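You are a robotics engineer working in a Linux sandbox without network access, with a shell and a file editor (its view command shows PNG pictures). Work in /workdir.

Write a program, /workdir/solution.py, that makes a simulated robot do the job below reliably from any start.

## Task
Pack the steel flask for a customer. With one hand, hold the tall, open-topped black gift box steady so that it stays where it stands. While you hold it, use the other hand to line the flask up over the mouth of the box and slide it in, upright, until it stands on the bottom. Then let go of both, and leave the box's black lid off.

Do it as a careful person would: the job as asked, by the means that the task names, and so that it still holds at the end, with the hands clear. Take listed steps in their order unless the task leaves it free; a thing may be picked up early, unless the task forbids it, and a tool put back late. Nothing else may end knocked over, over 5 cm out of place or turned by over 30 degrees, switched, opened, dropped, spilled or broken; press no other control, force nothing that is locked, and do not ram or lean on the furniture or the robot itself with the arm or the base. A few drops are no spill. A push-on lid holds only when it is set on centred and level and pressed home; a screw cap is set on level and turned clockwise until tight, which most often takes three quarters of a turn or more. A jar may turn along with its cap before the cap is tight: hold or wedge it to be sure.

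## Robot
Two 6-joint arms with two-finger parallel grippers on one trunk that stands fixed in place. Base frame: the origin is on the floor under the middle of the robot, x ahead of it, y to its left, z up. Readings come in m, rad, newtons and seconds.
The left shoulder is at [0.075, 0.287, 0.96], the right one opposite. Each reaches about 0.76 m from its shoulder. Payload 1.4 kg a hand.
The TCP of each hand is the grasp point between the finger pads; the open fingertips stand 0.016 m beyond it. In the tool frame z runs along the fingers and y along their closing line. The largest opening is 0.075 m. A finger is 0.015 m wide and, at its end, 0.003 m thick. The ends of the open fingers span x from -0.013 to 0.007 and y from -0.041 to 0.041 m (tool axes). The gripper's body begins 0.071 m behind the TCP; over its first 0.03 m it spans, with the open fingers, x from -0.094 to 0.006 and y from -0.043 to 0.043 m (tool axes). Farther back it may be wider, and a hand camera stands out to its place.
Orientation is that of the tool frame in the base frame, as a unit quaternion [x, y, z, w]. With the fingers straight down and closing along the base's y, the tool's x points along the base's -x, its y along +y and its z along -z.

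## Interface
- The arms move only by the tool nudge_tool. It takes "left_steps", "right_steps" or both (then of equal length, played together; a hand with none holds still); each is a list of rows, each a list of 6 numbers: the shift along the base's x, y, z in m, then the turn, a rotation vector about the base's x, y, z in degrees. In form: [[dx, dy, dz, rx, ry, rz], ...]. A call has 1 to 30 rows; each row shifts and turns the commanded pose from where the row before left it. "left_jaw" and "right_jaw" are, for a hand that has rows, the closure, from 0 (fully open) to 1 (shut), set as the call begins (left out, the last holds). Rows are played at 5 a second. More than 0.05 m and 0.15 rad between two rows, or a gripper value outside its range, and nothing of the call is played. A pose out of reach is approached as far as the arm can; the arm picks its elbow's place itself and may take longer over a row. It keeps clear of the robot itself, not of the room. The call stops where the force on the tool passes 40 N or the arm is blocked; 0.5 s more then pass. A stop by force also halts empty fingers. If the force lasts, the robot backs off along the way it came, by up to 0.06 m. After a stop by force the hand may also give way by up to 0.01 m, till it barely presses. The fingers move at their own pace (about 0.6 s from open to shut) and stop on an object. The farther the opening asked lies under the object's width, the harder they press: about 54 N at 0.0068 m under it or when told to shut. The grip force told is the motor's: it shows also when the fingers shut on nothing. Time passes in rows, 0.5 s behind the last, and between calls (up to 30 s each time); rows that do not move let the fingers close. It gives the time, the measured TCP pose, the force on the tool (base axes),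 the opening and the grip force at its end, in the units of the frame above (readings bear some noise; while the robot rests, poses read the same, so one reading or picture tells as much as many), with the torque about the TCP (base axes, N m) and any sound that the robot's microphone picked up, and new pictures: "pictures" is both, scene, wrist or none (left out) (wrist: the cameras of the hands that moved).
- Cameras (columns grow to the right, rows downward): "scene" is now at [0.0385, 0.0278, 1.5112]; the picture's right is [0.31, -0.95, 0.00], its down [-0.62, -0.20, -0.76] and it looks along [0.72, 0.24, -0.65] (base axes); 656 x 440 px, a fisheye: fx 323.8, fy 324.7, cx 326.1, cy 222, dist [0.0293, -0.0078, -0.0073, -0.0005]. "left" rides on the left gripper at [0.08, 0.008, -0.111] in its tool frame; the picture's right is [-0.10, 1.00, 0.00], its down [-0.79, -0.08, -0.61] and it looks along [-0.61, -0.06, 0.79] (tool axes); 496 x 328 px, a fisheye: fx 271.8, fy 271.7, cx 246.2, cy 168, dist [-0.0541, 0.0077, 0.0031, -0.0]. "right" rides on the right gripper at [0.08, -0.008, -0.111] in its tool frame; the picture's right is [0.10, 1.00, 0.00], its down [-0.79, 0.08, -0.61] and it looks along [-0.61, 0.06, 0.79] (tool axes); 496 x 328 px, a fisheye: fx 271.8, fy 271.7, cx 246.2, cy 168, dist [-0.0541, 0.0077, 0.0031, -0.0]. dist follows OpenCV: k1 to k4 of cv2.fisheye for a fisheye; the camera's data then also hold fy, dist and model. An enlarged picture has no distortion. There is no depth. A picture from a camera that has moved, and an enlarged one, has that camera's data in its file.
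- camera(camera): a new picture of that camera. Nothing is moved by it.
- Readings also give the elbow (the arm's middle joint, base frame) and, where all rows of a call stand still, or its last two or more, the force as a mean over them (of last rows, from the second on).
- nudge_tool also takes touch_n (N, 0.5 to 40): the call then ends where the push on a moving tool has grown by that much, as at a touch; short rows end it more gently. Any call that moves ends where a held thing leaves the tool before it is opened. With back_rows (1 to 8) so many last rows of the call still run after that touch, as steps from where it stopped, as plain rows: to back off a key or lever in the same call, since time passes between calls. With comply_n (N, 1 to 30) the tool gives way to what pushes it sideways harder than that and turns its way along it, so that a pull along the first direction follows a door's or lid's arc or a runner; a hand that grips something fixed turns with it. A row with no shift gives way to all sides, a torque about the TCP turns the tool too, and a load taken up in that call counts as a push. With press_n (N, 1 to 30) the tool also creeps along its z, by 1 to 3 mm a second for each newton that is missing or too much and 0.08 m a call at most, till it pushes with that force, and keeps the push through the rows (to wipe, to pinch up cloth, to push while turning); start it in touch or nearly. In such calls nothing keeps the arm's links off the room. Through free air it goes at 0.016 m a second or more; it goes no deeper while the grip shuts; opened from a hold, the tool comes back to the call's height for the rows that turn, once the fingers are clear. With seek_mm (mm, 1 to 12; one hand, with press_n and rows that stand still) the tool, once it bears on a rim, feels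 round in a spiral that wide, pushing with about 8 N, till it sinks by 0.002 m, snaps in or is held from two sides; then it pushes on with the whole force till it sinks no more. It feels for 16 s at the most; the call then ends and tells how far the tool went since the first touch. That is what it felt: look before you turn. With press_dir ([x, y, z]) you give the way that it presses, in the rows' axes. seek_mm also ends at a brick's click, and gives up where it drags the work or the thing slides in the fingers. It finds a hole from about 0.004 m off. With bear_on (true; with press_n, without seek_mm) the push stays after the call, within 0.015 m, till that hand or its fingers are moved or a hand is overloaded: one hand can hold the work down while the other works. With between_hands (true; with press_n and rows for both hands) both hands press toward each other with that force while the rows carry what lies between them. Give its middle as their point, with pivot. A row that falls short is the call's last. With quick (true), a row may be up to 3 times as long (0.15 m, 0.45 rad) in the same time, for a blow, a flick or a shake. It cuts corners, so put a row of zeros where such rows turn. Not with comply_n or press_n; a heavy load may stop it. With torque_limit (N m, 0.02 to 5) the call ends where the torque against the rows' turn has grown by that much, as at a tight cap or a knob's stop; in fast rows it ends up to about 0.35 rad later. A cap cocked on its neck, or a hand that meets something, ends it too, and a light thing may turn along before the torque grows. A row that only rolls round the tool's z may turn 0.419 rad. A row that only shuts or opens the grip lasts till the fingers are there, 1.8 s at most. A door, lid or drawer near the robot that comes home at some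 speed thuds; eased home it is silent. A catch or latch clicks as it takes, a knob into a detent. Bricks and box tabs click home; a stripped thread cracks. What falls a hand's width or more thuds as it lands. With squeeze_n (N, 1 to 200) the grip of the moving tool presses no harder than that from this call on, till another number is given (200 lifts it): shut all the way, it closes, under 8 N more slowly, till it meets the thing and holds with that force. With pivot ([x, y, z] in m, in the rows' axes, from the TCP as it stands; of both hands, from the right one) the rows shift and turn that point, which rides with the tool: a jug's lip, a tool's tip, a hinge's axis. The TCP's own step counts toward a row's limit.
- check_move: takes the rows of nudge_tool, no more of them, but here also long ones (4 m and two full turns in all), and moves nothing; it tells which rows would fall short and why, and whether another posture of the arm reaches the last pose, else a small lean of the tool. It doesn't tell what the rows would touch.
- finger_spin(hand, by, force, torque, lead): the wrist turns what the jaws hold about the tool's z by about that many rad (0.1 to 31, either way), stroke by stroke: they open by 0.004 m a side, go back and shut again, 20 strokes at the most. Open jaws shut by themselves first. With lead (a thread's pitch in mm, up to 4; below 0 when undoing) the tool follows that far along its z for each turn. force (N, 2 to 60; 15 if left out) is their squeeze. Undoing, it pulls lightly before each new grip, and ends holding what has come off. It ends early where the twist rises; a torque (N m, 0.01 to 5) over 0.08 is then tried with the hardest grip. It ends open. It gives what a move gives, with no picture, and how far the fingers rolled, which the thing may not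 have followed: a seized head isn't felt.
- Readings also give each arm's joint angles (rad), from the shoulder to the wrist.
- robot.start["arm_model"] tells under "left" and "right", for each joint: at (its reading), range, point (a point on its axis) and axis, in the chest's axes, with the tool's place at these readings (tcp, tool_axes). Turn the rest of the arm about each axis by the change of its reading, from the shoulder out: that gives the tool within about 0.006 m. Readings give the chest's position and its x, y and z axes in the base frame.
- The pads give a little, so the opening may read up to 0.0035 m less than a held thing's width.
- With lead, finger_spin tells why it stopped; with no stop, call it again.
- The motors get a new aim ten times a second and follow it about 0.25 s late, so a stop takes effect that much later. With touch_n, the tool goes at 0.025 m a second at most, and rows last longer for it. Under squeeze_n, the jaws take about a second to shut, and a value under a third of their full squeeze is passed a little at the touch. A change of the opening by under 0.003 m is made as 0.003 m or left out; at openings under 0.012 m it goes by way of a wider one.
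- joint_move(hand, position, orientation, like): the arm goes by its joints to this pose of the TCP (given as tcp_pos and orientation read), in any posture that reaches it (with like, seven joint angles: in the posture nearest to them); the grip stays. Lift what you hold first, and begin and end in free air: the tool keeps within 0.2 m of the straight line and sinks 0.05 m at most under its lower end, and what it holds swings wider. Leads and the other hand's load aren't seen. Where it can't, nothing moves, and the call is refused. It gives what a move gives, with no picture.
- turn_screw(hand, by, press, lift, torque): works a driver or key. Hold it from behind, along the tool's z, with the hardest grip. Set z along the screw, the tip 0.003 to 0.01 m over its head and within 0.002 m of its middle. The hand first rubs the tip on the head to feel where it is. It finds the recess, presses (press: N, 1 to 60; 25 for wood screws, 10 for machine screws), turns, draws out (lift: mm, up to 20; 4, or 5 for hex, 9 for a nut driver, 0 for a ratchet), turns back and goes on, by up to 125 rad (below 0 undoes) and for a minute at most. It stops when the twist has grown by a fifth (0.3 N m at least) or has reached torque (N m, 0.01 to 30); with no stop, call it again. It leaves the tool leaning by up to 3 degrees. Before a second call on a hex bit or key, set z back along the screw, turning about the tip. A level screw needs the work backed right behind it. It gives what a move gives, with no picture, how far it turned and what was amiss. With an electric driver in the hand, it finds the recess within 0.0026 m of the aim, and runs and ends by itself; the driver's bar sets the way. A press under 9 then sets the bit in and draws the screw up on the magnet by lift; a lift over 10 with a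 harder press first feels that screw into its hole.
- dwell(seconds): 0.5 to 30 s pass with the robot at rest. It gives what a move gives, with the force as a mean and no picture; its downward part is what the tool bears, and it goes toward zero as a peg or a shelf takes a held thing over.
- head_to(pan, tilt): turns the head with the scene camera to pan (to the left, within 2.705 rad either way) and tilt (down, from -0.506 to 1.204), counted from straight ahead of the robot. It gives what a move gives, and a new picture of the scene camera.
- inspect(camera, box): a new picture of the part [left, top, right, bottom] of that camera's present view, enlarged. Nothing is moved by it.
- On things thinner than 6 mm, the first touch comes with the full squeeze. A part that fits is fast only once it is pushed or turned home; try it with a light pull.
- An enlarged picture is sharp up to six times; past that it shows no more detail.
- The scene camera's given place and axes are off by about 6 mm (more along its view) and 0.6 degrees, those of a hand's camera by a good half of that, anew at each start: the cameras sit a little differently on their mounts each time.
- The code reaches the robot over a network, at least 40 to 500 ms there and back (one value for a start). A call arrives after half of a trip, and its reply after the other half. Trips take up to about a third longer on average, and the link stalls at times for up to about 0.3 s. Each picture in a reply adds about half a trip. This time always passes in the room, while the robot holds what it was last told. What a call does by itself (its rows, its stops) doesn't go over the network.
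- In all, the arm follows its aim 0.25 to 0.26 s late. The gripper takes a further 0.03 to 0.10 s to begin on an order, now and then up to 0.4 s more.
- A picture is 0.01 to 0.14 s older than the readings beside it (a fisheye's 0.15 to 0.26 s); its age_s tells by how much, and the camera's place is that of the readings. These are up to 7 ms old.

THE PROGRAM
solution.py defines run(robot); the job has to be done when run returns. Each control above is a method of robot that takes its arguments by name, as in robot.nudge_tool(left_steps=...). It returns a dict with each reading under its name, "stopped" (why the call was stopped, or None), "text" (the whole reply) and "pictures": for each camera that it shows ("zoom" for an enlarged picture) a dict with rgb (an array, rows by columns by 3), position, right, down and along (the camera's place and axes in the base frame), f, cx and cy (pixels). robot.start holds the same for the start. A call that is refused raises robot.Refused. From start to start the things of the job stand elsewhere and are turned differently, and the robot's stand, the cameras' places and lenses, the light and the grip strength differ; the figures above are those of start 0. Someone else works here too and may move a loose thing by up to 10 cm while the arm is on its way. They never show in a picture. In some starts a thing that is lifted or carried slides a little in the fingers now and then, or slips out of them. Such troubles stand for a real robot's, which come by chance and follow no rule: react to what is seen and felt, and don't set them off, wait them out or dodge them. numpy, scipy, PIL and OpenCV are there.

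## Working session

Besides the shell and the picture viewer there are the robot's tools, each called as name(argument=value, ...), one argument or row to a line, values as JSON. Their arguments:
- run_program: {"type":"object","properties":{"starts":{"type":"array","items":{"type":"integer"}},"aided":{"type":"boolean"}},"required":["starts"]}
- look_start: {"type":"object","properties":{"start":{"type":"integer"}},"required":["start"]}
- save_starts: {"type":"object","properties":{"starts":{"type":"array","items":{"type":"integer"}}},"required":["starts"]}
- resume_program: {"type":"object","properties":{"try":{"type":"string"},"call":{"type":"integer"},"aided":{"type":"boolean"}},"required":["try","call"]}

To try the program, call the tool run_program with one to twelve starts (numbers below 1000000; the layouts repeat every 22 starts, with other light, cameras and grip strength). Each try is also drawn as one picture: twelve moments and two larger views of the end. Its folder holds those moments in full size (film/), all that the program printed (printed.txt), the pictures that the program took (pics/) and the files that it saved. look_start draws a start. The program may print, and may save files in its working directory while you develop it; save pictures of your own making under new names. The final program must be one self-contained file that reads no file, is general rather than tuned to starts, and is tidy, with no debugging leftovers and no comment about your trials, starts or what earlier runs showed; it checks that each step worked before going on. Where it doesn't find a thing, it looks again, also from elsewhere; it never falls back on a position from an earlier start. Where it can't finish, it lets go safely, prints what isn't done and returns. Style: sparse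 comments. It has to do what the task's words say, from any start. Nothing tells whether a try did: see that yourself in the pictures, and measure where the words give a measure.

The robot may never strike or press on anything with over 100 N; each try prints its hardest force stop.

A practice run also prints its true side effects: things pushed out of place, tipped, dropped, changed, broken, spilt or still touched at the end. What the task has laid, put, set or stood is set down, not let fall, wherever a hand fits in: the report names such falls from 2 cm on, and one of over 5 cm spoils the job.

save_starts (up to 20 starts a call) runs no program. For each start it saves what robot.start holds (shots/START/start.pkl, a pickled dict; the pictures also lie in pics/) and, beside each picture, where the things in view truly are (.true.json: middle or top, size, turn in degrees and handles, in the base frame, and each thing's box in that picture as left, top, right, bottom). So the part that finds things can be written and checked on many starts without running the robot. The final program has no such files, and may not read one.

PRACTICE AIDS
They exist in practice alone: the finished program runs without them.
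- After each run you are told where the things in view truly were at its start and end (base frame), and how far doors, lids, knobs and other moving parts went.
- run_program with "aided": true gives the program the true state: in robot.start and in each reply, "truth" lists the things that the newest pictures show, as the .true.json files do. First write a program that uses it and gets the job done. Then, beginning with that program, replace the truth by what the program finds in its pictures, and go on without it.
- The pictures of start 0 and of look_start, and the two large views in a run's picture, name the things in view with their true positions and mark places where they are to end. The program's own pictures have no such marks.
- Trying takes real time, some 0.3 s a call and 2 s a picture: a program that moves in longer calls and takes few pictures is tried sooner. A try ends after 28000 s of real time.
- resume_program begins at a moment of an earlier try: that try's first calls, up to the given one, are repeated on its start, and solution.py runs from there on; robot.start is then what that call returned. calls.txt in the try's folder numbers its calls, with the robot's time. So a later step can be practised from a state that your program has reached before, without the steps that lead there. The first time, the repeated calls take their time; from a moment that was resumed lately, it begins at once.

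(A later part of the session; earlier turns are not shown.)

run_program(
  starts=[3311,3312,3313,3314,3315,3316,3317,3318,3319,3320,3321],
)

```text
start 3311: the program ran to its end; ended at 150 s after 91 calls; force stops 0; side effects: none; picture: runs/026_start3311/film.png
truly, at the start (base frame, m): tall gift box middle [0.451, -0.044, 0.888], turned 0.0 degrees; steel flask middle [0.568, 0.065, 0.893], turned -85.0 degrees; black box lid middle [0.537, -0.28, 0.822], turned -91.0 degrees; ink pad lid middle [0.653, -0.058, 0.815], turned to -0.0 degrees (shut 0.0, open 120.0); souvenir stamp middle [0.653, 0.052, 0.839], turned -81.0 degrees; ink pad middle [0.656, -0.058, 0.806], turned -91.0 degrees; writing board middle [0.665, 0.172, 0.801], turned -95.0 degrees; pen box middle [0.509, 0.476, 0.817], turned -91.0 degrees; glass pen middle [0.509, 0.476, 0.829], turned -91.0 degrees; pen box lid middle [0.509, 0.476, 0.811], turned -91.0 degrees
truly, at the end (base frame, m): tall gift box middle [0.451, -0.043, 0.888], turned 0.0 degrees; steel flask middle [0.465, -0.043, 0.895], turned -121.0 degrees; glass pen middle [0.509, 0.476, 0.829], turned -91.0 degrees; pen box middle [0.509, 0.476, 0.817], turned -91.0 degrees; glass pen middle [0.513, 0.521, 0.829], turned -91.0 degrees; pen box lid middle [0.509, 0.476, 0.811], turned -91.0 degrees; ink bottle cap middle [0.696, 0.497, 0.946], turned -81.0 degrees; price card middle [0.693, 0.591, 1.002], turned -94.0 degrees; pen box middle [0.511, 0.521, 0.817], turned -91.0 degrees; glass pen middle [0.513, 0.566, 0.829], turned -91.0 degrees; pen box lid middle [0.511, 0.521, 0.811], turned -91.0 degrees; ink bottle cap middle [0.689, 0.558, 0.946], turned -63.0 degrees; pen box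 middle [0.515, 0.566, 0.817], turned -91.0 degrees; nib guard middle [0.586, 0.52, 0.832], turned -91.0 degrees; price card middle [0.632, 0.584, 0.885], turned -91.0 degrees; pen box lid middle [0.515, 0.566, 0.811], turned -91.0 degrees
truly, parts that move: ink pad lid turns from 0 (shut) to 120 (open) degrees: -0 at the start, -0 to -0 on the way, -0 at the end; bath timer dial turns from 0 (shut) to 180 (open) degrees: 0 at the start, 0 to 0 on the way, 0 at the end; bath start key slides from 0 (shut) to 3 (open) mm: -0 at the start, -0 to -0 on the way, -0 at the end; bath lid turns from 0 (shut) to 105 (open) degrees: -0 at the start, -0 to -0 on the way, -0 at the end; printer power switch slides from 0 (shut) to 10 (open) mm: 0 at the start, 0 to 0 on the way, 0 at the end
The flask stands in the box.

start 3312: the program ran to its end; ended at 168 s after 89 calls; force stops 0; side effects: none; picture: runs/026_start3312/film.png
truly, at the start (base frame, m): tall gift box middle [0.411, -0.296, 0.887], turned 177.0 degrees; steel flask middle [0.528, 0.136, 0.892], turned -83.0 degrees; tall gift box inside top [0.411, -0.296, 0.801], turned 177.0 degrees; black box lid middle [0.539, -0.341, 0.82], turned -95.0 degrees; souvenir stamp middle [0.677, -0.017, 0.838], turned -85.0 degrees
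truly, at the end (base frame, m): tall gift box middle [0.411, -0.294, 0.887], turned 177.0 degrees; steel flask middle [0.418, -0.298, 0.894], turned -157.0 degrees; black box lid middle [0.539, -0.341, 0.82], turned -95.0 degrees; glass pen middle [0.562, 0.416, 0.828], turned -95.0 degrees; parcel scale tare button middle [0.603, -0.517, 0.818], slid to -0.0 (shut 0.0, open 0.002); glass pen middle [0.57, 0.46, 0.828], turned -95.0 degrees; pen box middle [0.562, 0.416, 0.816], turned -95.0 degrees; pen box middle [0.568, 0.461, 0.816], turned -95.0 degrees; glass pen middle [0.573, 0.505, 0.828], turned -95.0 degrees; pen box lid middle [0.562, 0.416, 0.809], turned -95.0 degrees; pen box lid middle [0.568, 0.461, 0.809], turned -95.0 degrees; pen box middle [0.575, 0.505, 0.816], turned -95.0 degrees; price card middle [0.754, 0.517, 1.001], turned -98.0 degrees; glass pen middle [0.571, 0.553, 0.828], turned -95.0 degrees; pen box lid middle [0.575, 0.505, 0.809], turned -95.0 degrees; card holder middle [0.756, 0.517, 0.991], turned -98.0 degrees
truly, parts that move: parcel scale tare button slides from 0 (shut) to 2 (open) mm: -0 at the start, -0 to -0 on the way, -0 at the end; ink pad lid turns from 0 (shut) to 120 (open) degrees: -0 at the start, -0 to -0 on the way, -0 at the end; print key slides from 0 (shut) to 3 (open) mm: -0 at the start, -0 to -0 on the way, -0 at the end
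The flask stands in the box.

start 3313: the program ran to its end; ended at 146 s after 78 calls; force stops 0; side effects: none; picture: runs/026_start3313/film.png
truly, at the start (base frame, m): tall gift box middle [0.494, -0.066, 0.887], turned 64.0 degrees; steel flask middle [0.335, 0.12, 0.892], turned 36.0 degrees; black box lid middle [0.508, -0.255, 0.821], turned -90.0 degrees; souvenir stamp middle [0.62, 0.079, 0.838], turned -80.0 degrees; writing board middle [0.631, 0.199, 0.8], turned -94.0 degrees; ink pad lid middle [0.622, -0.031, 0.815], turned to -0.0 degrees (shut 0.0, open 120.0); ink pad middle [0.625, -0.031, 0.805], turned -90.0 degrees; pen box middle [0.472, 0.501, 0.817], turned -90.0 degrees; glass pen middle [0.472, 0.501, 0.828], turned -90.0 degrees; pen box lid middle [0.472, 0.501, 0.81], turned -90.0 degrees; writing board middle [0.638, 0.344, 0.8], turned -87.0 degrees; parcel scale tare button middle [0.585, -0.426, 0.818], slid to -0.0 (shut 0.0, open 0.002)
truly, at the end (base frame, m): tall gift box middle [0.494, -0.066, 0.887], turned 64.0 degrees; steel flask middle [0.498, -0.065, 0.894], turned 24.0 degrees; glass pen middle [0.472, 0.501, 0.828], turned -90.0 degrees; ink bottle cap middle [0.659, 0.524, 0.946], turned -80.0 degrees; price card middle [0.655, 0.618, 1.001], turned -93.0 degrees; pen box middle [0.472, 0.501, 0.817], turned -90.0 degrees; glass pen middle [0.476, 0.547, 0.828], turned -90.0 degrees; card holder middle [0.657, 0.618, 0.991], turned -93.0 degrees; ink bottle cap middle [0.651, 0.585, 0.946], turned -62.0 degrees; pen box lid middle [0.472, 0.501, 0.81], turned -90.0 degrees; pen box middle [0.474, 0.547, 0.817], turned -90.0 degrees; ink bottle middle [0.659, 0.524, 0.916],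 turned -80.0 degrees; glass pen middle [0.475, 0.592, 0.828], turned -90.0 degrees; nib guard middle [0.549, 0.546, 0.831], turned -90.0 degrees; pen box lid middle [0.474, 0.547, 0.81], turned -90.0 degrees; price card middle [0.594, 0.611, 0.884], turned -90.0 degrees
truly, parts that move: ink pad lid turns from 0 (shut) to 120 (open) degrees: -0 at the start, -0 to -0 on the way, -0 at the end; parcel scale tare button slides from 0 (shut) to 2 (open) mm: -0 at the start, -0 to -0 on the way, -0 at the end; printer power switch slides from 0 (shut) to 10 (open) mm: 0 at the start, 0 to 0 on the way, 0 at the end; print key slides from 0 (shut) to 3 (open) mm: -0 at the start, -0 to -0 on the way, -0 at the end; bath timer dial turns from 0 (shut) to 180 (open) degrees: 0 at the start, 0 to 0 on the way, 0 at the end; printer lid turns from 0 (shut) to 105 (open) degrees: -0 at the start, -0 to -0 on the way, -0 at the end; bath start key slides from 0 (shut) to 3 (open) mm: -0 at the start, -0 to -0 on the way, -0 at the end; bath lid turns from 0 (shut) to 105 (open) degrees: -0 at the start, -0 to -0 on the way, -0 at the end
The flask stands in the box.

start 3314: the program ran to its end; ended at 142 s after 82 calls; force stops 0; side effects: none; picture: runs/026_start3314/film.png
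truly, at the start (base frame, m): tall gift box middle [0.421, -0.071, 0.892], turned -124.0 degrees; steel flask middle [0.386, 0.156, 0.897], turned 4.0 degrees; tall gift box inside top [0.421, -0.071, 0.806], turned -124.0 degrees; black box lid middle [0.5, -0.278, 0.826], turned -92.0 degrees; ink pad lid middle [0.62, -0.058, 0.82], turned to -0.0 degrees (shut 0.0, open 120.0); souvenir stamp middle [0.622, 0.052, 0.843], turned -82.0 degrees; writing board middle [0.636, 0.172, 0.805], turned -96.0 degrees; pen box middle [0.485, 0.479, 0.822], turned -92.0 degrees; glass pen middle [0.485, 0.479, 0.834], turned -92.0 degrees; pen box lid middle [0.485, 0.479, 0.815], turned -92.0 degrees; writing board middle [0.646, 0.317, 0.805], turned -89.0 degrees
truly, at the end (base frame, m): tall gift box middle [0.421, -0.071, 0.892], turned -124.0 degrees; steel flask middle [0.425, -0.068, 0.899], turned -17.0 degrees; glass pen middle [0.485, 0.479, 0.834], turned -92.0 degrees; ink bottle cap middle [0.672, 0.496, 0.951], turned -82.0 degrees; price card middle [0.671, 0.59, 1.006], turned -95.0 degrees; pen box middle [0.485, 0.479, 0.822], turned -92.0 degrees; glass pen middle [0.49, 0.524, 0.834], turned -92.0 degrees; card holder middle [0.673, 0.59, 0.997], turned -95.0 degrees; ink bottle cap middle [0.666, 0.557, 0.951], turned -64.0 degrees; pen box lid middle [0.485, 0.479, 0.815], turned -92.0 degrees; pen box middle [0.488, 0.524, 0.822], turned -92.0 degrees; glass pen middle [0.49, 0.569, 0.834], turned -92.0 degrees; pen box lid middle [0.488, 0.524, 0.815], turned -92.0 degrees; nib guard middle [0.563, 0.521, 0.836], turned -92.0 degrees; price card middle [0.609, 0.585, 0.889], turned -92.0 degrees; ink bottle middle [0.672, 0.496, 0.921],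 turned -82.0 degrees
truly, parts that move: ink pad lid turns from 0 (shut) to 120 (open) degrees: -0 at the start, -0 to -0 on the way, -0 at the end; parcel scale tare button slides from 0 (shut) to 2 (open) mm: -0 at the start, -0 to -0 on the way, -0 at the end; printer power switch slides from 0 (shut) to 10 (open) mm: 0 at the start, 0 to 0 on the way, 0 at the end; bath start key slides from 0 (shut) to 3 (open) mm: -0 at the start, -0 to -0 on the way, -0 at the end; bath timer dial turns from 0 (shut) to 180 (open) degrees: 0 at the start, 0 to 0 on the way, 0 at the end; print key slides from 0 (shut) to 3 (open) mm: -0 at the start, -0 to -0 on the way, -0 at the end
The flask stands in the box.

start 3315: the program ran to its end; ended at 152 s after 75 calls; force stops 0; side effects: none; picture: runs/026_start3315/film.png
truly, at the start (base frame, m): tall gift box middle [0.336, -0.153, 0.894], turned -7.0 degrees; steel flask middle [0.43, 0.125, 0.899], turned 1.0 degrees; black box lid middle [0.488, -0.284, 0.828], turned -97.0 degrees; souvenir stamp middle [0.637, 0.036, 0.845], turned -87.0 degrees; ink pad lid middle [0.626, -0.073, 0.822], turned to -0.0 degrees (shut 0.0, open 120.0); ink pad middle [0.629, -0.074, 0.812], turned -97.0 degrees
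truly, at the end (base frame, m): tall gift box middle [0.336, -0.152, 0.894], turned -7.0 degrees; steel flask middle [0.343, -0.157, 0.901], turned -55.0 degrees; parcel scale tare button middle [0.546, -0.462, 0.826], slid to -0.0 (shut 0.0, open 0.002); black box lid middle [0.488, -0.284, 0.828], turned -97.0 degrees; glass pen middle [0.535, 0.472, 0.836], turned -97.0 degrees; pen box middle [0.535, 0.472, 0.824], turned -97.0 degrees; glass pen middle [0.544, 0.516, 0.836], turned -97.0 degrees; pen box lid middle [0.535, 0.472, 0.817], turned -97.0 degrees; pen box middle [0.542, 0.517, 0.824], turned -97.0 degrees; glass pen middle [0.549, 0.561, 0.836], turned -97.0 degrees; parcel scale middle [0.638, -0.417, 0.815], turned -97.0 degrees; pen box lid middle [0.542, 0.517, 0.817], turned -97.0 degrees; price card middle [0.73, 0.568, 1.008], turned -100.0 degrees; ink bottle cap middle [0.724, 0.474, 0.953], turned -87.0 degrees; pen box middle [0.551, 0.561, 0.824], turned -97.0 degrees; ink bottle cap middle [0.722, 0.535, 0.953], turned -69.0 degrees
truly, parts that move: ink pad lid turns from 0 (shut) to 120 (open) degrees: -0 at the start, -0 to -0 on the way, -0 at the end; parcel scale tare button slides from 0 (shut) to 2 (open) mm: -0 at the start, -0 to -0 on the way, -0 at the end; bath timer dial turns from 0 (shut) to 180 (open) degrees: 0 at the start, 0 to 0 on the way, 0 at the end; bath start key slides from 0 (shut) to 3 (open) mm: -0 at the start, -0 to -0 on the way, -0 at the end
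The flask stands in the box.

start 3316: the program ran to its end; ended at 124 s after 78 calls; force stops 0; side effects: none; picture: runs/026_start3316/film.png
truly, at the start (base frame, m): tall gift box middle [0.46, -0.183, 0.878], turned 51.0 degrees; steel flask middle [0.371, 0.136, 0.883], turned 75.0 degrees; tall gift box inside top [0.46, -0.183, 0.792], turned 51.0 degrees; black box lid middle [0.582, -0.23, 0.812], turned -86.0 degrees; souvenir stamp middle [0.668, 0.112, 0.829], turned -76.0 degrees; ink pad lid middle [0.678, 0.002, 0.806], turned to -0.0 degrees (shut 0.0, open 120.0); ink pad middle [0.681, 0.003, 0.796], turned -86.0 degrees
truly, at the end (base frame, m): tall gift box middle [0.461, -0.184, 0.878], turned 51.0 degrees; steel flask middle [0.468, -0.18, 0.885], turned 72.0 degrees; glass pen middle [0.487, 0.521, 0.82], turned -86.0 degrees; pen box middle [0.487, 0.521, 0.808], turned -86.0 degrees; ink bottle cap middle [0.672, 0.558, 0.937], turned -76.0 degrees; glass pen middle [0.488, 0.567, 0.82], turned -86.0 degrees; pen box lid middle [0.487, 0.521, 0.801], turned -86.0 degrees; price card middle [0.661, 0.652, 0.992], turned -89.0 degrees; pen box middle [0.486, 0.566, 0.808], turned -86.0 degrees; ink bottle cap middle [0.659, 0.618, 0.937], turned -58.0 degrees; card holder middle [0.663, 0.652, 0.983], turned -89.0 degrees; pen box lid middle [0.486, 0.566, 0.801], turned -86.0 degrees; glass pen middle [0.483, 0.611, 0.82], turned -86.0 degrees; nib guard middle [0.56, 0.572, 0.822], turned -86.0 degrees; ink bottle middle [0.672, 0.558, 0.907], turned -76.0 degrees; pen box middle [0.486, 0.612, 0.808], turned -86.0 degrees
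truly, parts that move: ink pad lid turns from 0 (shut) to 120 (open) degrees: -0 at the start, -0 to -0 on the way, -0 at the end; parcel scale tare button slides from 0 (shut) to 2 (open) mm: -0 at the start, -0 to -0 on the way, -0 at the end; print key slides from 0 (shut) to 3 (open) mm: -0 at the start, -0 to -0 on the way, -0 at the end; printer power switch slides from 0 (shut) to 10 (open) mm: 0 at the start, 0 to 0 on the way, 0 at the end
The flask stands in the box.

start 3317: the program ran to its end; ended at 256 s after 158 calls; force stops 0; side effects: none; picture: runs/026_start3317/film.png
truly, at the start (base frame, m): tall gift box middle [0.425, 0.007, 0.883], turned -135.0 degrees; steel flask middle [0.487, 0.215, 0.888], turned 109.0 degrees; tall gift box inside top [0.425, 0.007, 0.797], turned -135.0 degrees; black box lid middle [0.583, -0.212, 0.817], turned -88.0 degrees; souvenir stamp middle [0.684, 0.126, 0.834], turned -78.0 degrees
truly, at the end (base frame, m): tall gift box middle [0.425, 0.006, 0.883], turned -136.0 degrees; steel flask middle [0.428, 0.004, 0.89], turned 82.0 degrees; glass pen middle [0.52, 0.542, 0.824], turned -88.0 degrees; pen box middle [0.52, 0.542, 0.813], turned -88.0 degrees; pen box lid middle [0.52, 0.542, 0.806], turned -88.0 degrees; glass pen middle [0.523, 0.588, 0.824], turned -88.0 degrees; pen box middle [0.521, 0.588, 0.813], turned -88.0 degrees; ink bottle cap middle [0.707, 0.572, 0.942], turned -78.0 degrees; pen box lid middle [0.521, 0.588, 0.806], turned -88.0 degrees; glass pen middle [0.52, 0.633, 0.824], turned -88.0 degrees; nib guard middle [0.596, 0.59, 0.827], turned -88.0 degrees; price card middle [0.699, 0.665, 0.997], turned -91.0 degrees; pen box middle [0.522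, 0.633, 0.813], turned -88.0 degrees; ink bottle cap middle [0.696, 0.632, 0.942], turned -60.0 degrees; card holder middle [0.701, 0.665, 0.987], turned -91.0 degrees; ink bottle middle [0.707, 0.572, 0.912], turned -78.0 degrees
truly, parts that move: ink pad lid turns from 0 (shut) to 120 (open) degrees: -0 at the start, -0 to -0 on the way, -0 at the end; bath timer dial turns from 0 (shut) to 180 (open) degrees: 0 at the start, 0 to 0 on the way, 0 at the end
Trouble: the flask has slid to the edge of the fingers
Trouble: stopped in row 7 (left hand): the held thing left the tool; the commanded pose is now the measured one
Trouble: stopped in row 8 (left hand): the held thing left the tool; the commanded pose is now the measured one
The flask stands in the box.

start 3318: the program ran to its end; ended at 165 s after 82 calls; force stops 0; side effects: none; picture: runs/026_start3318/film.png
truly, at the start (base frame, m): tall gift box middle [0.349, -0.128, 0.884], turned 12.0 degrees; steel flask middle [0.493, 0.134, 0.889], turned -141.0 degrees; black box lid middle [0.54, -0.247, 0.818], turned -85.0 degrees; souvenir stamp middle [0.619, 0.097, 0.835], turned -75.0 degrees; ink pad lid middle [0.631, -0.013, 0.811], turned to -0.0 degrees (shut 0.0, open 120.0); ink pad middle [0.634, -0.012, 0.802], turned -85.0 degrees; writing board middle [0.618, 0.217, 0.797], turned -89.0 degrees
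truly, at the end (base frame, m): tall gift box middle [0.348, -0.128, 0.884], turned 11.0 degrees; steel flask middle [0.352, -0.126, 0.891], turned 158.0 degrees; ink bottle cap middle [0.613, 0.543, 0.942], turned -75.0 degrees; price card middle [0.6, 0.636, 0.998], turned -88.0 degrees; card holder middle [0.601, 0.636, 0.988], turned -88.0 degrees; ink bottle cap middle [0.599, 0.603, 0.942], turned -57.0 degrees; glass pen middle [0.429, 0.502, 0.825], turned -85.0 degrees; ink bottle middle [0.613, 0.543, 0.913], turned -75.0 degrees; glass pen middle [0.428, 0.547, 0.825], turned -85.0 degrees; pen box middle [0.429, 0.502, 0.813], turned -85.0 degrees; pen box lid middle [0.429, 0.502, 0.807], turned -85.0 degrees; acrylic riser middle [0.631, 0.615, 0.924], turned -85.0 degrees; price card middle [0.539, 0.623, 0.881], turned -85.0 degrees; pen box middle [0.426, 0.547, 0.813], turned -85.0 degrees; ink bottle middle [0.599, 0.603, 0.913], turned -57.0 degrees; glass pen middle [0.423, 0.592, 0.825], turned -85.0 degrees
truly, parts that move: ink pad lid turns from 0 (shut) to 120 (open) degrees: -0 at the start, -0 to -0 on the way, -0 at the end; parcel scale tare button slides from 0 (shut) to 2 (open) mm: -0 at the start, -0 to -0 on the way, -0 at the end; bath timer dial turns from 0 (shut) to 180 (open) degrees: 0 at the start, 0 to 0 on the way, 0 at the end; bath start key slides from 0 (shut) to 3 (open) mm: -0 at the start, -0 to -0 on the way, -0 at the end; bath lid turns from 0 (shut) to 105 (open) degrees: -0 at the start, -0 to -0 on the way, -0 at the end
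The flask stands in the box.

start 3319: the program ran to its end; ended at 301 s after 169 calls; force stops 0; side effects: none; picture: runs/026_start3319/film.png
truly, at the start (base frame, m): tall gift box middle [0.369, -0.088, 0.892], turned -11.0 degrees; steel flask middle [0.535, 0.119, 0.897], turned 99.0 degrees; black box lid middle [0.526, -0.275, 0.826], turned -94.0 degrees; souvenir stamp middle [0.66, 0.051, 0.843], turned -84.0 degrees; writing board middle [0.679, 0.17, 0.805], turned -98.0 degrees; ink pad lid middle [0.655, -0.059, 0.82], turned to -0.0 degrees (shut 0.0, open 120.0); ink pad middle [0.658, -0.059, 0.81], turned -94.0 degrees; pen box middle [0.539, 0.482, 0.822], turned -94.0 degrees; glass pen middle [0.539, 0.482, 0.834], turned -94.0 degrees; pen box lid middle [0.539, 0.482, 0.815], turned -94.0 degrees
truly, at the end (base frame, m): tall gift box middle [0.369, -0.087, 0.892], turned -11.0 degrees; steel flask middle [0.377, -0.088, 0.899], turned 26.0 degrees; glass pen middle [0.539, 0.482, 0.834], turned -94.0 degrees; pen box middle [0.539, 0.482, 0.822], turned -94.0 degrees; glass pen middle [0.546, 0.526, 0.834], turned -94.0 degrees; pen box lid middle [0.539, 0.482, 0.815], turned -94.0 degrees; pen box middle [0.544, 0.527, 0.822], turned -94.0 degrees; pen box lid middle [0.544, 0.527, 0.815], turned -94.0 degrees; glass pen middle [0.548, 0.571, 0.834], turned -94.0 degrees; ink bottle cap middle [0.727, 0.492, 0.951], turned -84.0 degrees; pen box middle [0.55, 0.571, 0.822], turned -94.0 degrees; price card middle [0.729, 0.586, 1.006], turned -97.0 degrees; nib guard middle [0.619, 0.521, 0.836], turned -94.0 degrees; ink bottle cap middle [0.723, 0.553, 0.951], turned -66.0 degrees; pen box lid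 middle [0.55, 0.571, 0.815], turned -94.0 degrees; black box lid middle [0.526, -0.275, 0.826], turned -94.0 degrees
truly, parts that move: ink pad lid turns from 0 (shut) to 120 (open) degrees: -0 at the start, -0 to -0 on the way, -0 at the end; parcel scale tare button slides from 0 (shut) to 2 (open) mm: -0 at the start, -0 to -0 on the way, -0 at the end; bath timer dial turns from 0 (shut) to 180 (open) degrees: 0 at the start, 0 to 0 on the way, 0 at the end; bath start key slides from 0 (shut) to 3 (open) mm: -0 at the start, -0 to -0 on the way, -0 at the end
Trouble: stopped in row 7 (left hand): the held thing left the tool; the commanded pose is now the measured one
Trouble: stopped in row 6 (left hand): the held thing left the tool; the commanded pose is now the measured one
The flask stands in the box.

start 3320: the program ran to its end; ended at 125 s after 84 calls; force stops 0; side effects: none; picture: runs/026_start3320/film.png
truly, at the start (base frame, m): tall gift box middle [0.373, -0.108, 0.893], turned -124.0 degrees; steel flask middle [0.403, 0.244, 0.898], turned 16.0 degrees; tall gift box inside top [0.373, -0.108, 0.807], turned -124.0 degrees; souvenir stamp middle [0.604, 0.113, 0.844], turned -74.0 degrees; writing board middle [0.601, 0.233, 0.806], turned -88.0 degrees; ink pad lid middle [0.619, 0.003, 0.821], turned to -0.0 degrees (shut 0.0, open 120.0); black box lid middle [0.532, -0.233, 0.827], turned -84.0 degrees; ink pad middle [0.622, 0.004, 0.811], turned -84.0 degrees; writing board middle [0.59, 0.378, 0.806], turned -81.0 degrees; glass pen middle [0.407, 0.514, 0.835], turned -84.0 degrees; pen box middle [0.407, 0.514, 0.823], turned -84.0 degrees; pen box lid middle [0.407, 0.514, 0.816], turned -84.0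 degrees
truly, at the end (base frame, m): tall gift box middle [0.373, -0.108, 0.893], turned -124.0 degrees; steel flask middle [0.378, -0.106, 0.9], turned -10.0 degrees; ink bottle cap middle [0.59, 0.559, 0.952], turned -74.0 degrees; price card middle [0.575, 0.651, 1.007], turned -87.0 degrees; ink bottle cap middle [0.574, 0.618, 0.952], turned -56.0 degrees; card holder middle [0.577, 0.652, 0.998], turned -87.0 degrees; glass pen middle [0.407, 0.514, 0.835], turned -84.0 degrees; ink bottle middle [0.59, 0.559, 0.922], turned -74.0 degrees; pen box middle [0.407, 0.514, 0.823], turned -84.0 degrees; glass pen middle [0.405, 0.559, 0.835], turned -84.0 degrees; acrylic riser middle [0.607, 0.631, 0.933], turned -84.0 degrees; ink bottle middle [0.574, 0.618, 0.922], turned -56.0 degrees; pen box lid middle [0.407, 0.514, 0.816], turned -84.0 degrees; price card middle [0.515, 0.637, 0.89], turned -84.0 degrees; pen box middle [0.403, 0.559, 0.823], turned -84.0 degrees; ink bottle cap middle [0.584, 0.668, 0.952], turned -79.0 degrees
truly, parts that move: ink pad lid turns from 0 (shut) to 120 (open) degrees: -0 at the start, -0 to -0 on the way, -0 at the end; parcel scale tare button slides from 0 (shut) to 2 (open) mm: -0 at the start, -0 to -0 on the way, -0 at the end
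The flask stands in the box.

start 3321: the program ran to its end; ended at 127 s after 82 calls; force stops 0; side effects: none; picture: runs/026_start3321/film.png
truly, at the start (base frame, m): tall gift box middle [0.55, 0.072, 0.879], turned -137.0 degrees; steel flask middle [0.453, 0.305, 0.884], turned 109.0 degrees; black box lid middle [0.574, -0.179, 0.812], turned -85.0 degrees; souvenir stamp middle [0.652, 0.165, 0.83], turned -75.0 degrees; writing board middle [0.651, 0.286, 0.792], turned -89.0 degrees; pen box middle [0.462, 0.57, 0.808], turned -85.0 degrees; glass pen middle [0.462, 0.57, 0.82], turned -85.0 degrees; pen box lid middle [0.462, 0.57, 0.801], turned -85.0 degrees; writing board middle [0.643, 0.43, 0.792], turned -82.0 degrees; pen box middle [0.459, 0.615, 0.808], turned -85.0 degrees; glass pen middle [0.461, 0.615, 0.82], turned -85.0 degrees; pen box lid middle [0.459, 0.615, 0.801], turned -85.0 degrees; ink pad lid middle [0.665, 0.056, 0.806], turned to -0.0 degrees (shut 0.0, open 120.0); ink pad middle [0.668, 0.056, 0.797], turned -85.0 degrees
truly, at the end (base frame, m): tall gift box middle [0.549, 0.071, 0.879], turned -138.0 degrees; steel flask middle [0.558, 0.076, 0.886], turned 65.0 degrees; glass pen middle [0.462, 0.57, 0.82], turned -85.0 degrees; ink bottle cap middle [0.646, 0.611, 0.937], turned -75.0 degrees; pen box middle [0.462, 0.57, 0.808], turned -85.0 degrees; pen box lid middle [0.462, 0.57, 0.801], turned -85.0 degrees; glass pen middle [0.461, 0.615, 0.82], turned -85.0 degrees; price card middle [0.632, 0.704, 0.992], turned -88.0 degrees; ink bottle cap middle [0.631, 0.671, 0.937], turned -57.0 degrees; pen box middle [0.459, 0.615, 0.808], turned -85.0 degrees; card holder middle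 [0.634, 0.705, 0.983], turned -88.0 degrees; ink bottle middle [0.646, 0.611, 0.907], turned -75.0 degrees; pen box lid middle [0.459, 0.615, 0.801], turned -85.0 degrees; glass pen middle [0.456, 0.66, 0.82], turned -85.0 degrees; price card middle [0.572, 0.691, 0.875], turned -85.0 degrees; pen box middle [0.458, 0.66, 0.808], turned -85.0 degrees
truly, parts that move: ink pad lid turns from 0 (shut) to 120 (open) degrees: -0 at the start, -0 to -0 on the way, -0 at the end; bath start key slides from 0 (shut) to 3 (open) mm: -0 at the start, -0 to -0 on the way, -0 at the end; bath timer dial turns from 0 (shut) to 180 (open) degrees: 0 at the start, 0 to 0 on the way, 0 at the end; printer power switch slides from 0 (shut) to 10 (open) mm: 0 at the start, 0 to 0 on the way, 0 at the end; print key slides from 0 (shut) to 3 (open) mm: -0 at the start, -0 to -0 on the way, -0 at the end; bath lid turns from 0 (shut) to 105 (open) degrees: -0 at the start, -0 to -0 on the way, -0 at the end
The flask stands in the box.
```

```bash
cd /workdir && md5sum solution.py bak/final_fb2c.py && wc -l solution.py && ls runs | tail -25 && ls runs/026_start3319
```

```text
fb2c343d226d274b982b0f200b93db11  solution.py
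fb2c343d226d274b982b0f200b93db11  bak/final_fb2c.py
1440 solution.py
024_start2232
024_start2233
024_start2254
025_start3300
025_start3301
025_start3302
025_start3303
025_start3304
025_start3305
025_start3306
025_start3307
025_start3308
025_start3309
025_start3310
026_start3311
026_start3312
026_start3313
026_start3314
026_start3315
026_start3316
026_start3317
026_start3318
026_start3319
026_start3320
026_start3321
calls.txt
film
film.png
pics
printed.txt
solution.py
```

View /workdir/runs/026_start3319/film.png

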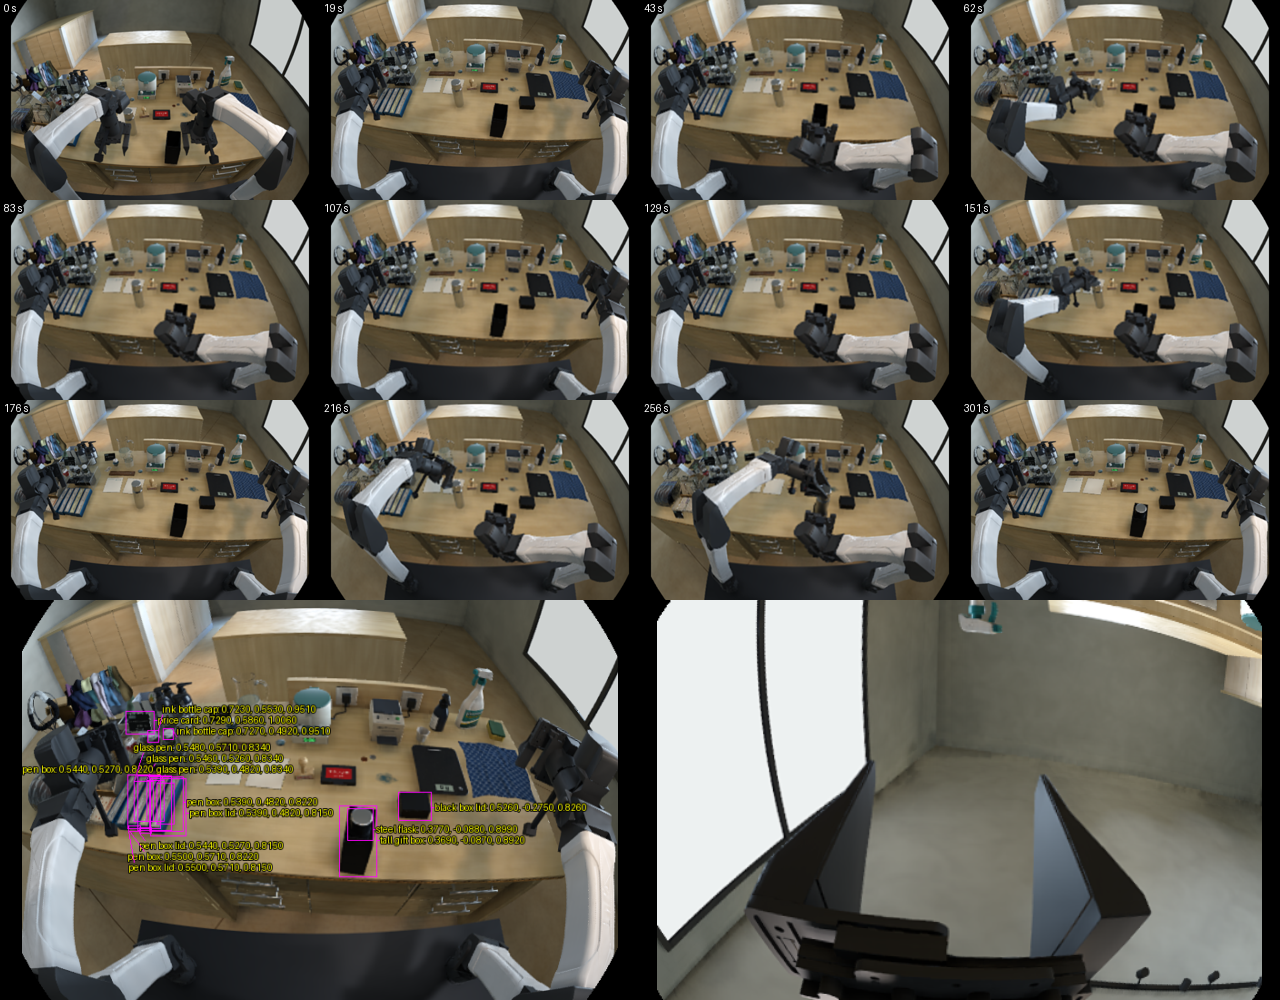

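```bash
cd /workdir && for d in runs/025_* runs/026_*; do echo "== $d $(md5sum < $d/solution.py | cut -c1-8)"; cat $d/printed.txt | head -12; done
```

```text
== runs/025_start3300 fb2c343d
The flask stands in the box.
== runs/025_start3301 fb2c343d
The flask stands in the box.
== runs/025_start3302 fb2c343d
The flask stands in the box.
== runs/025_start3303 fb2c343d
The flask stands in the box.
== runs/025_start3304 fb2c343d
The flask stands in the box.
== runs/025_start3305 fb2c343d
The flask stands in the box.
== runs/025_start3306 fb2c343d
The flask stands in the box.
== runs/025_start3307 fb2c343d
The flask stands in the box.
== runs/025_start3308 fb2c343d
The flask stands in the box.
== runs/025_start3309 fb2c343d
Trouble: stopped in row 7 (left hand): the held thing left the tool; the commanded pose is now the measured one
The flask stands in the box.
== runs/025_start3310 fb2c343d
The flask stands in the box.
== runs/026_start3311 fb2c343d
The flask stands in the box.
== runs/026_start3312 fb2c343d
The flask stands in the box.
== runs/026_start3313 fb2c343d
The flask stands in the box.
== runs/026_start3314 fb2c343d
The flask stands in the box.
== runs/026_start3315 fb2c343d
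The flask stands in the box.
== runs/026_start3316 fb2c343d
The flask stands in the box.
== runs/026_start3317 fb2c343d
Trouble: the flask has slid to the edge of the fingers
Trouble: stopped in row 7 (left hand): the held thing left the tool; the commanded pose is now the measured one
Trouble: stopped in row 8 (left hand): the held thing left the tool; the commanded pose is now the measured one
The flask stands in the box.
== runs/026_start3318 fb2c343d
The flask stands in the box.
== runs/026_start3319 fb2c343d
Trouble: stopped in row 7 (left hand): the held thing left the tool; the commanded pose is now the measured one
Trouble: stopped in row 6 (left hand): the held thing left the tool; the commanded pose is now the measured one
The flask stands in the box.
== runs/026_start3320 fb2c343d
The flask stands in the box.
== runs/026_start3321 fb2c343d
The flask stands in the box.
```

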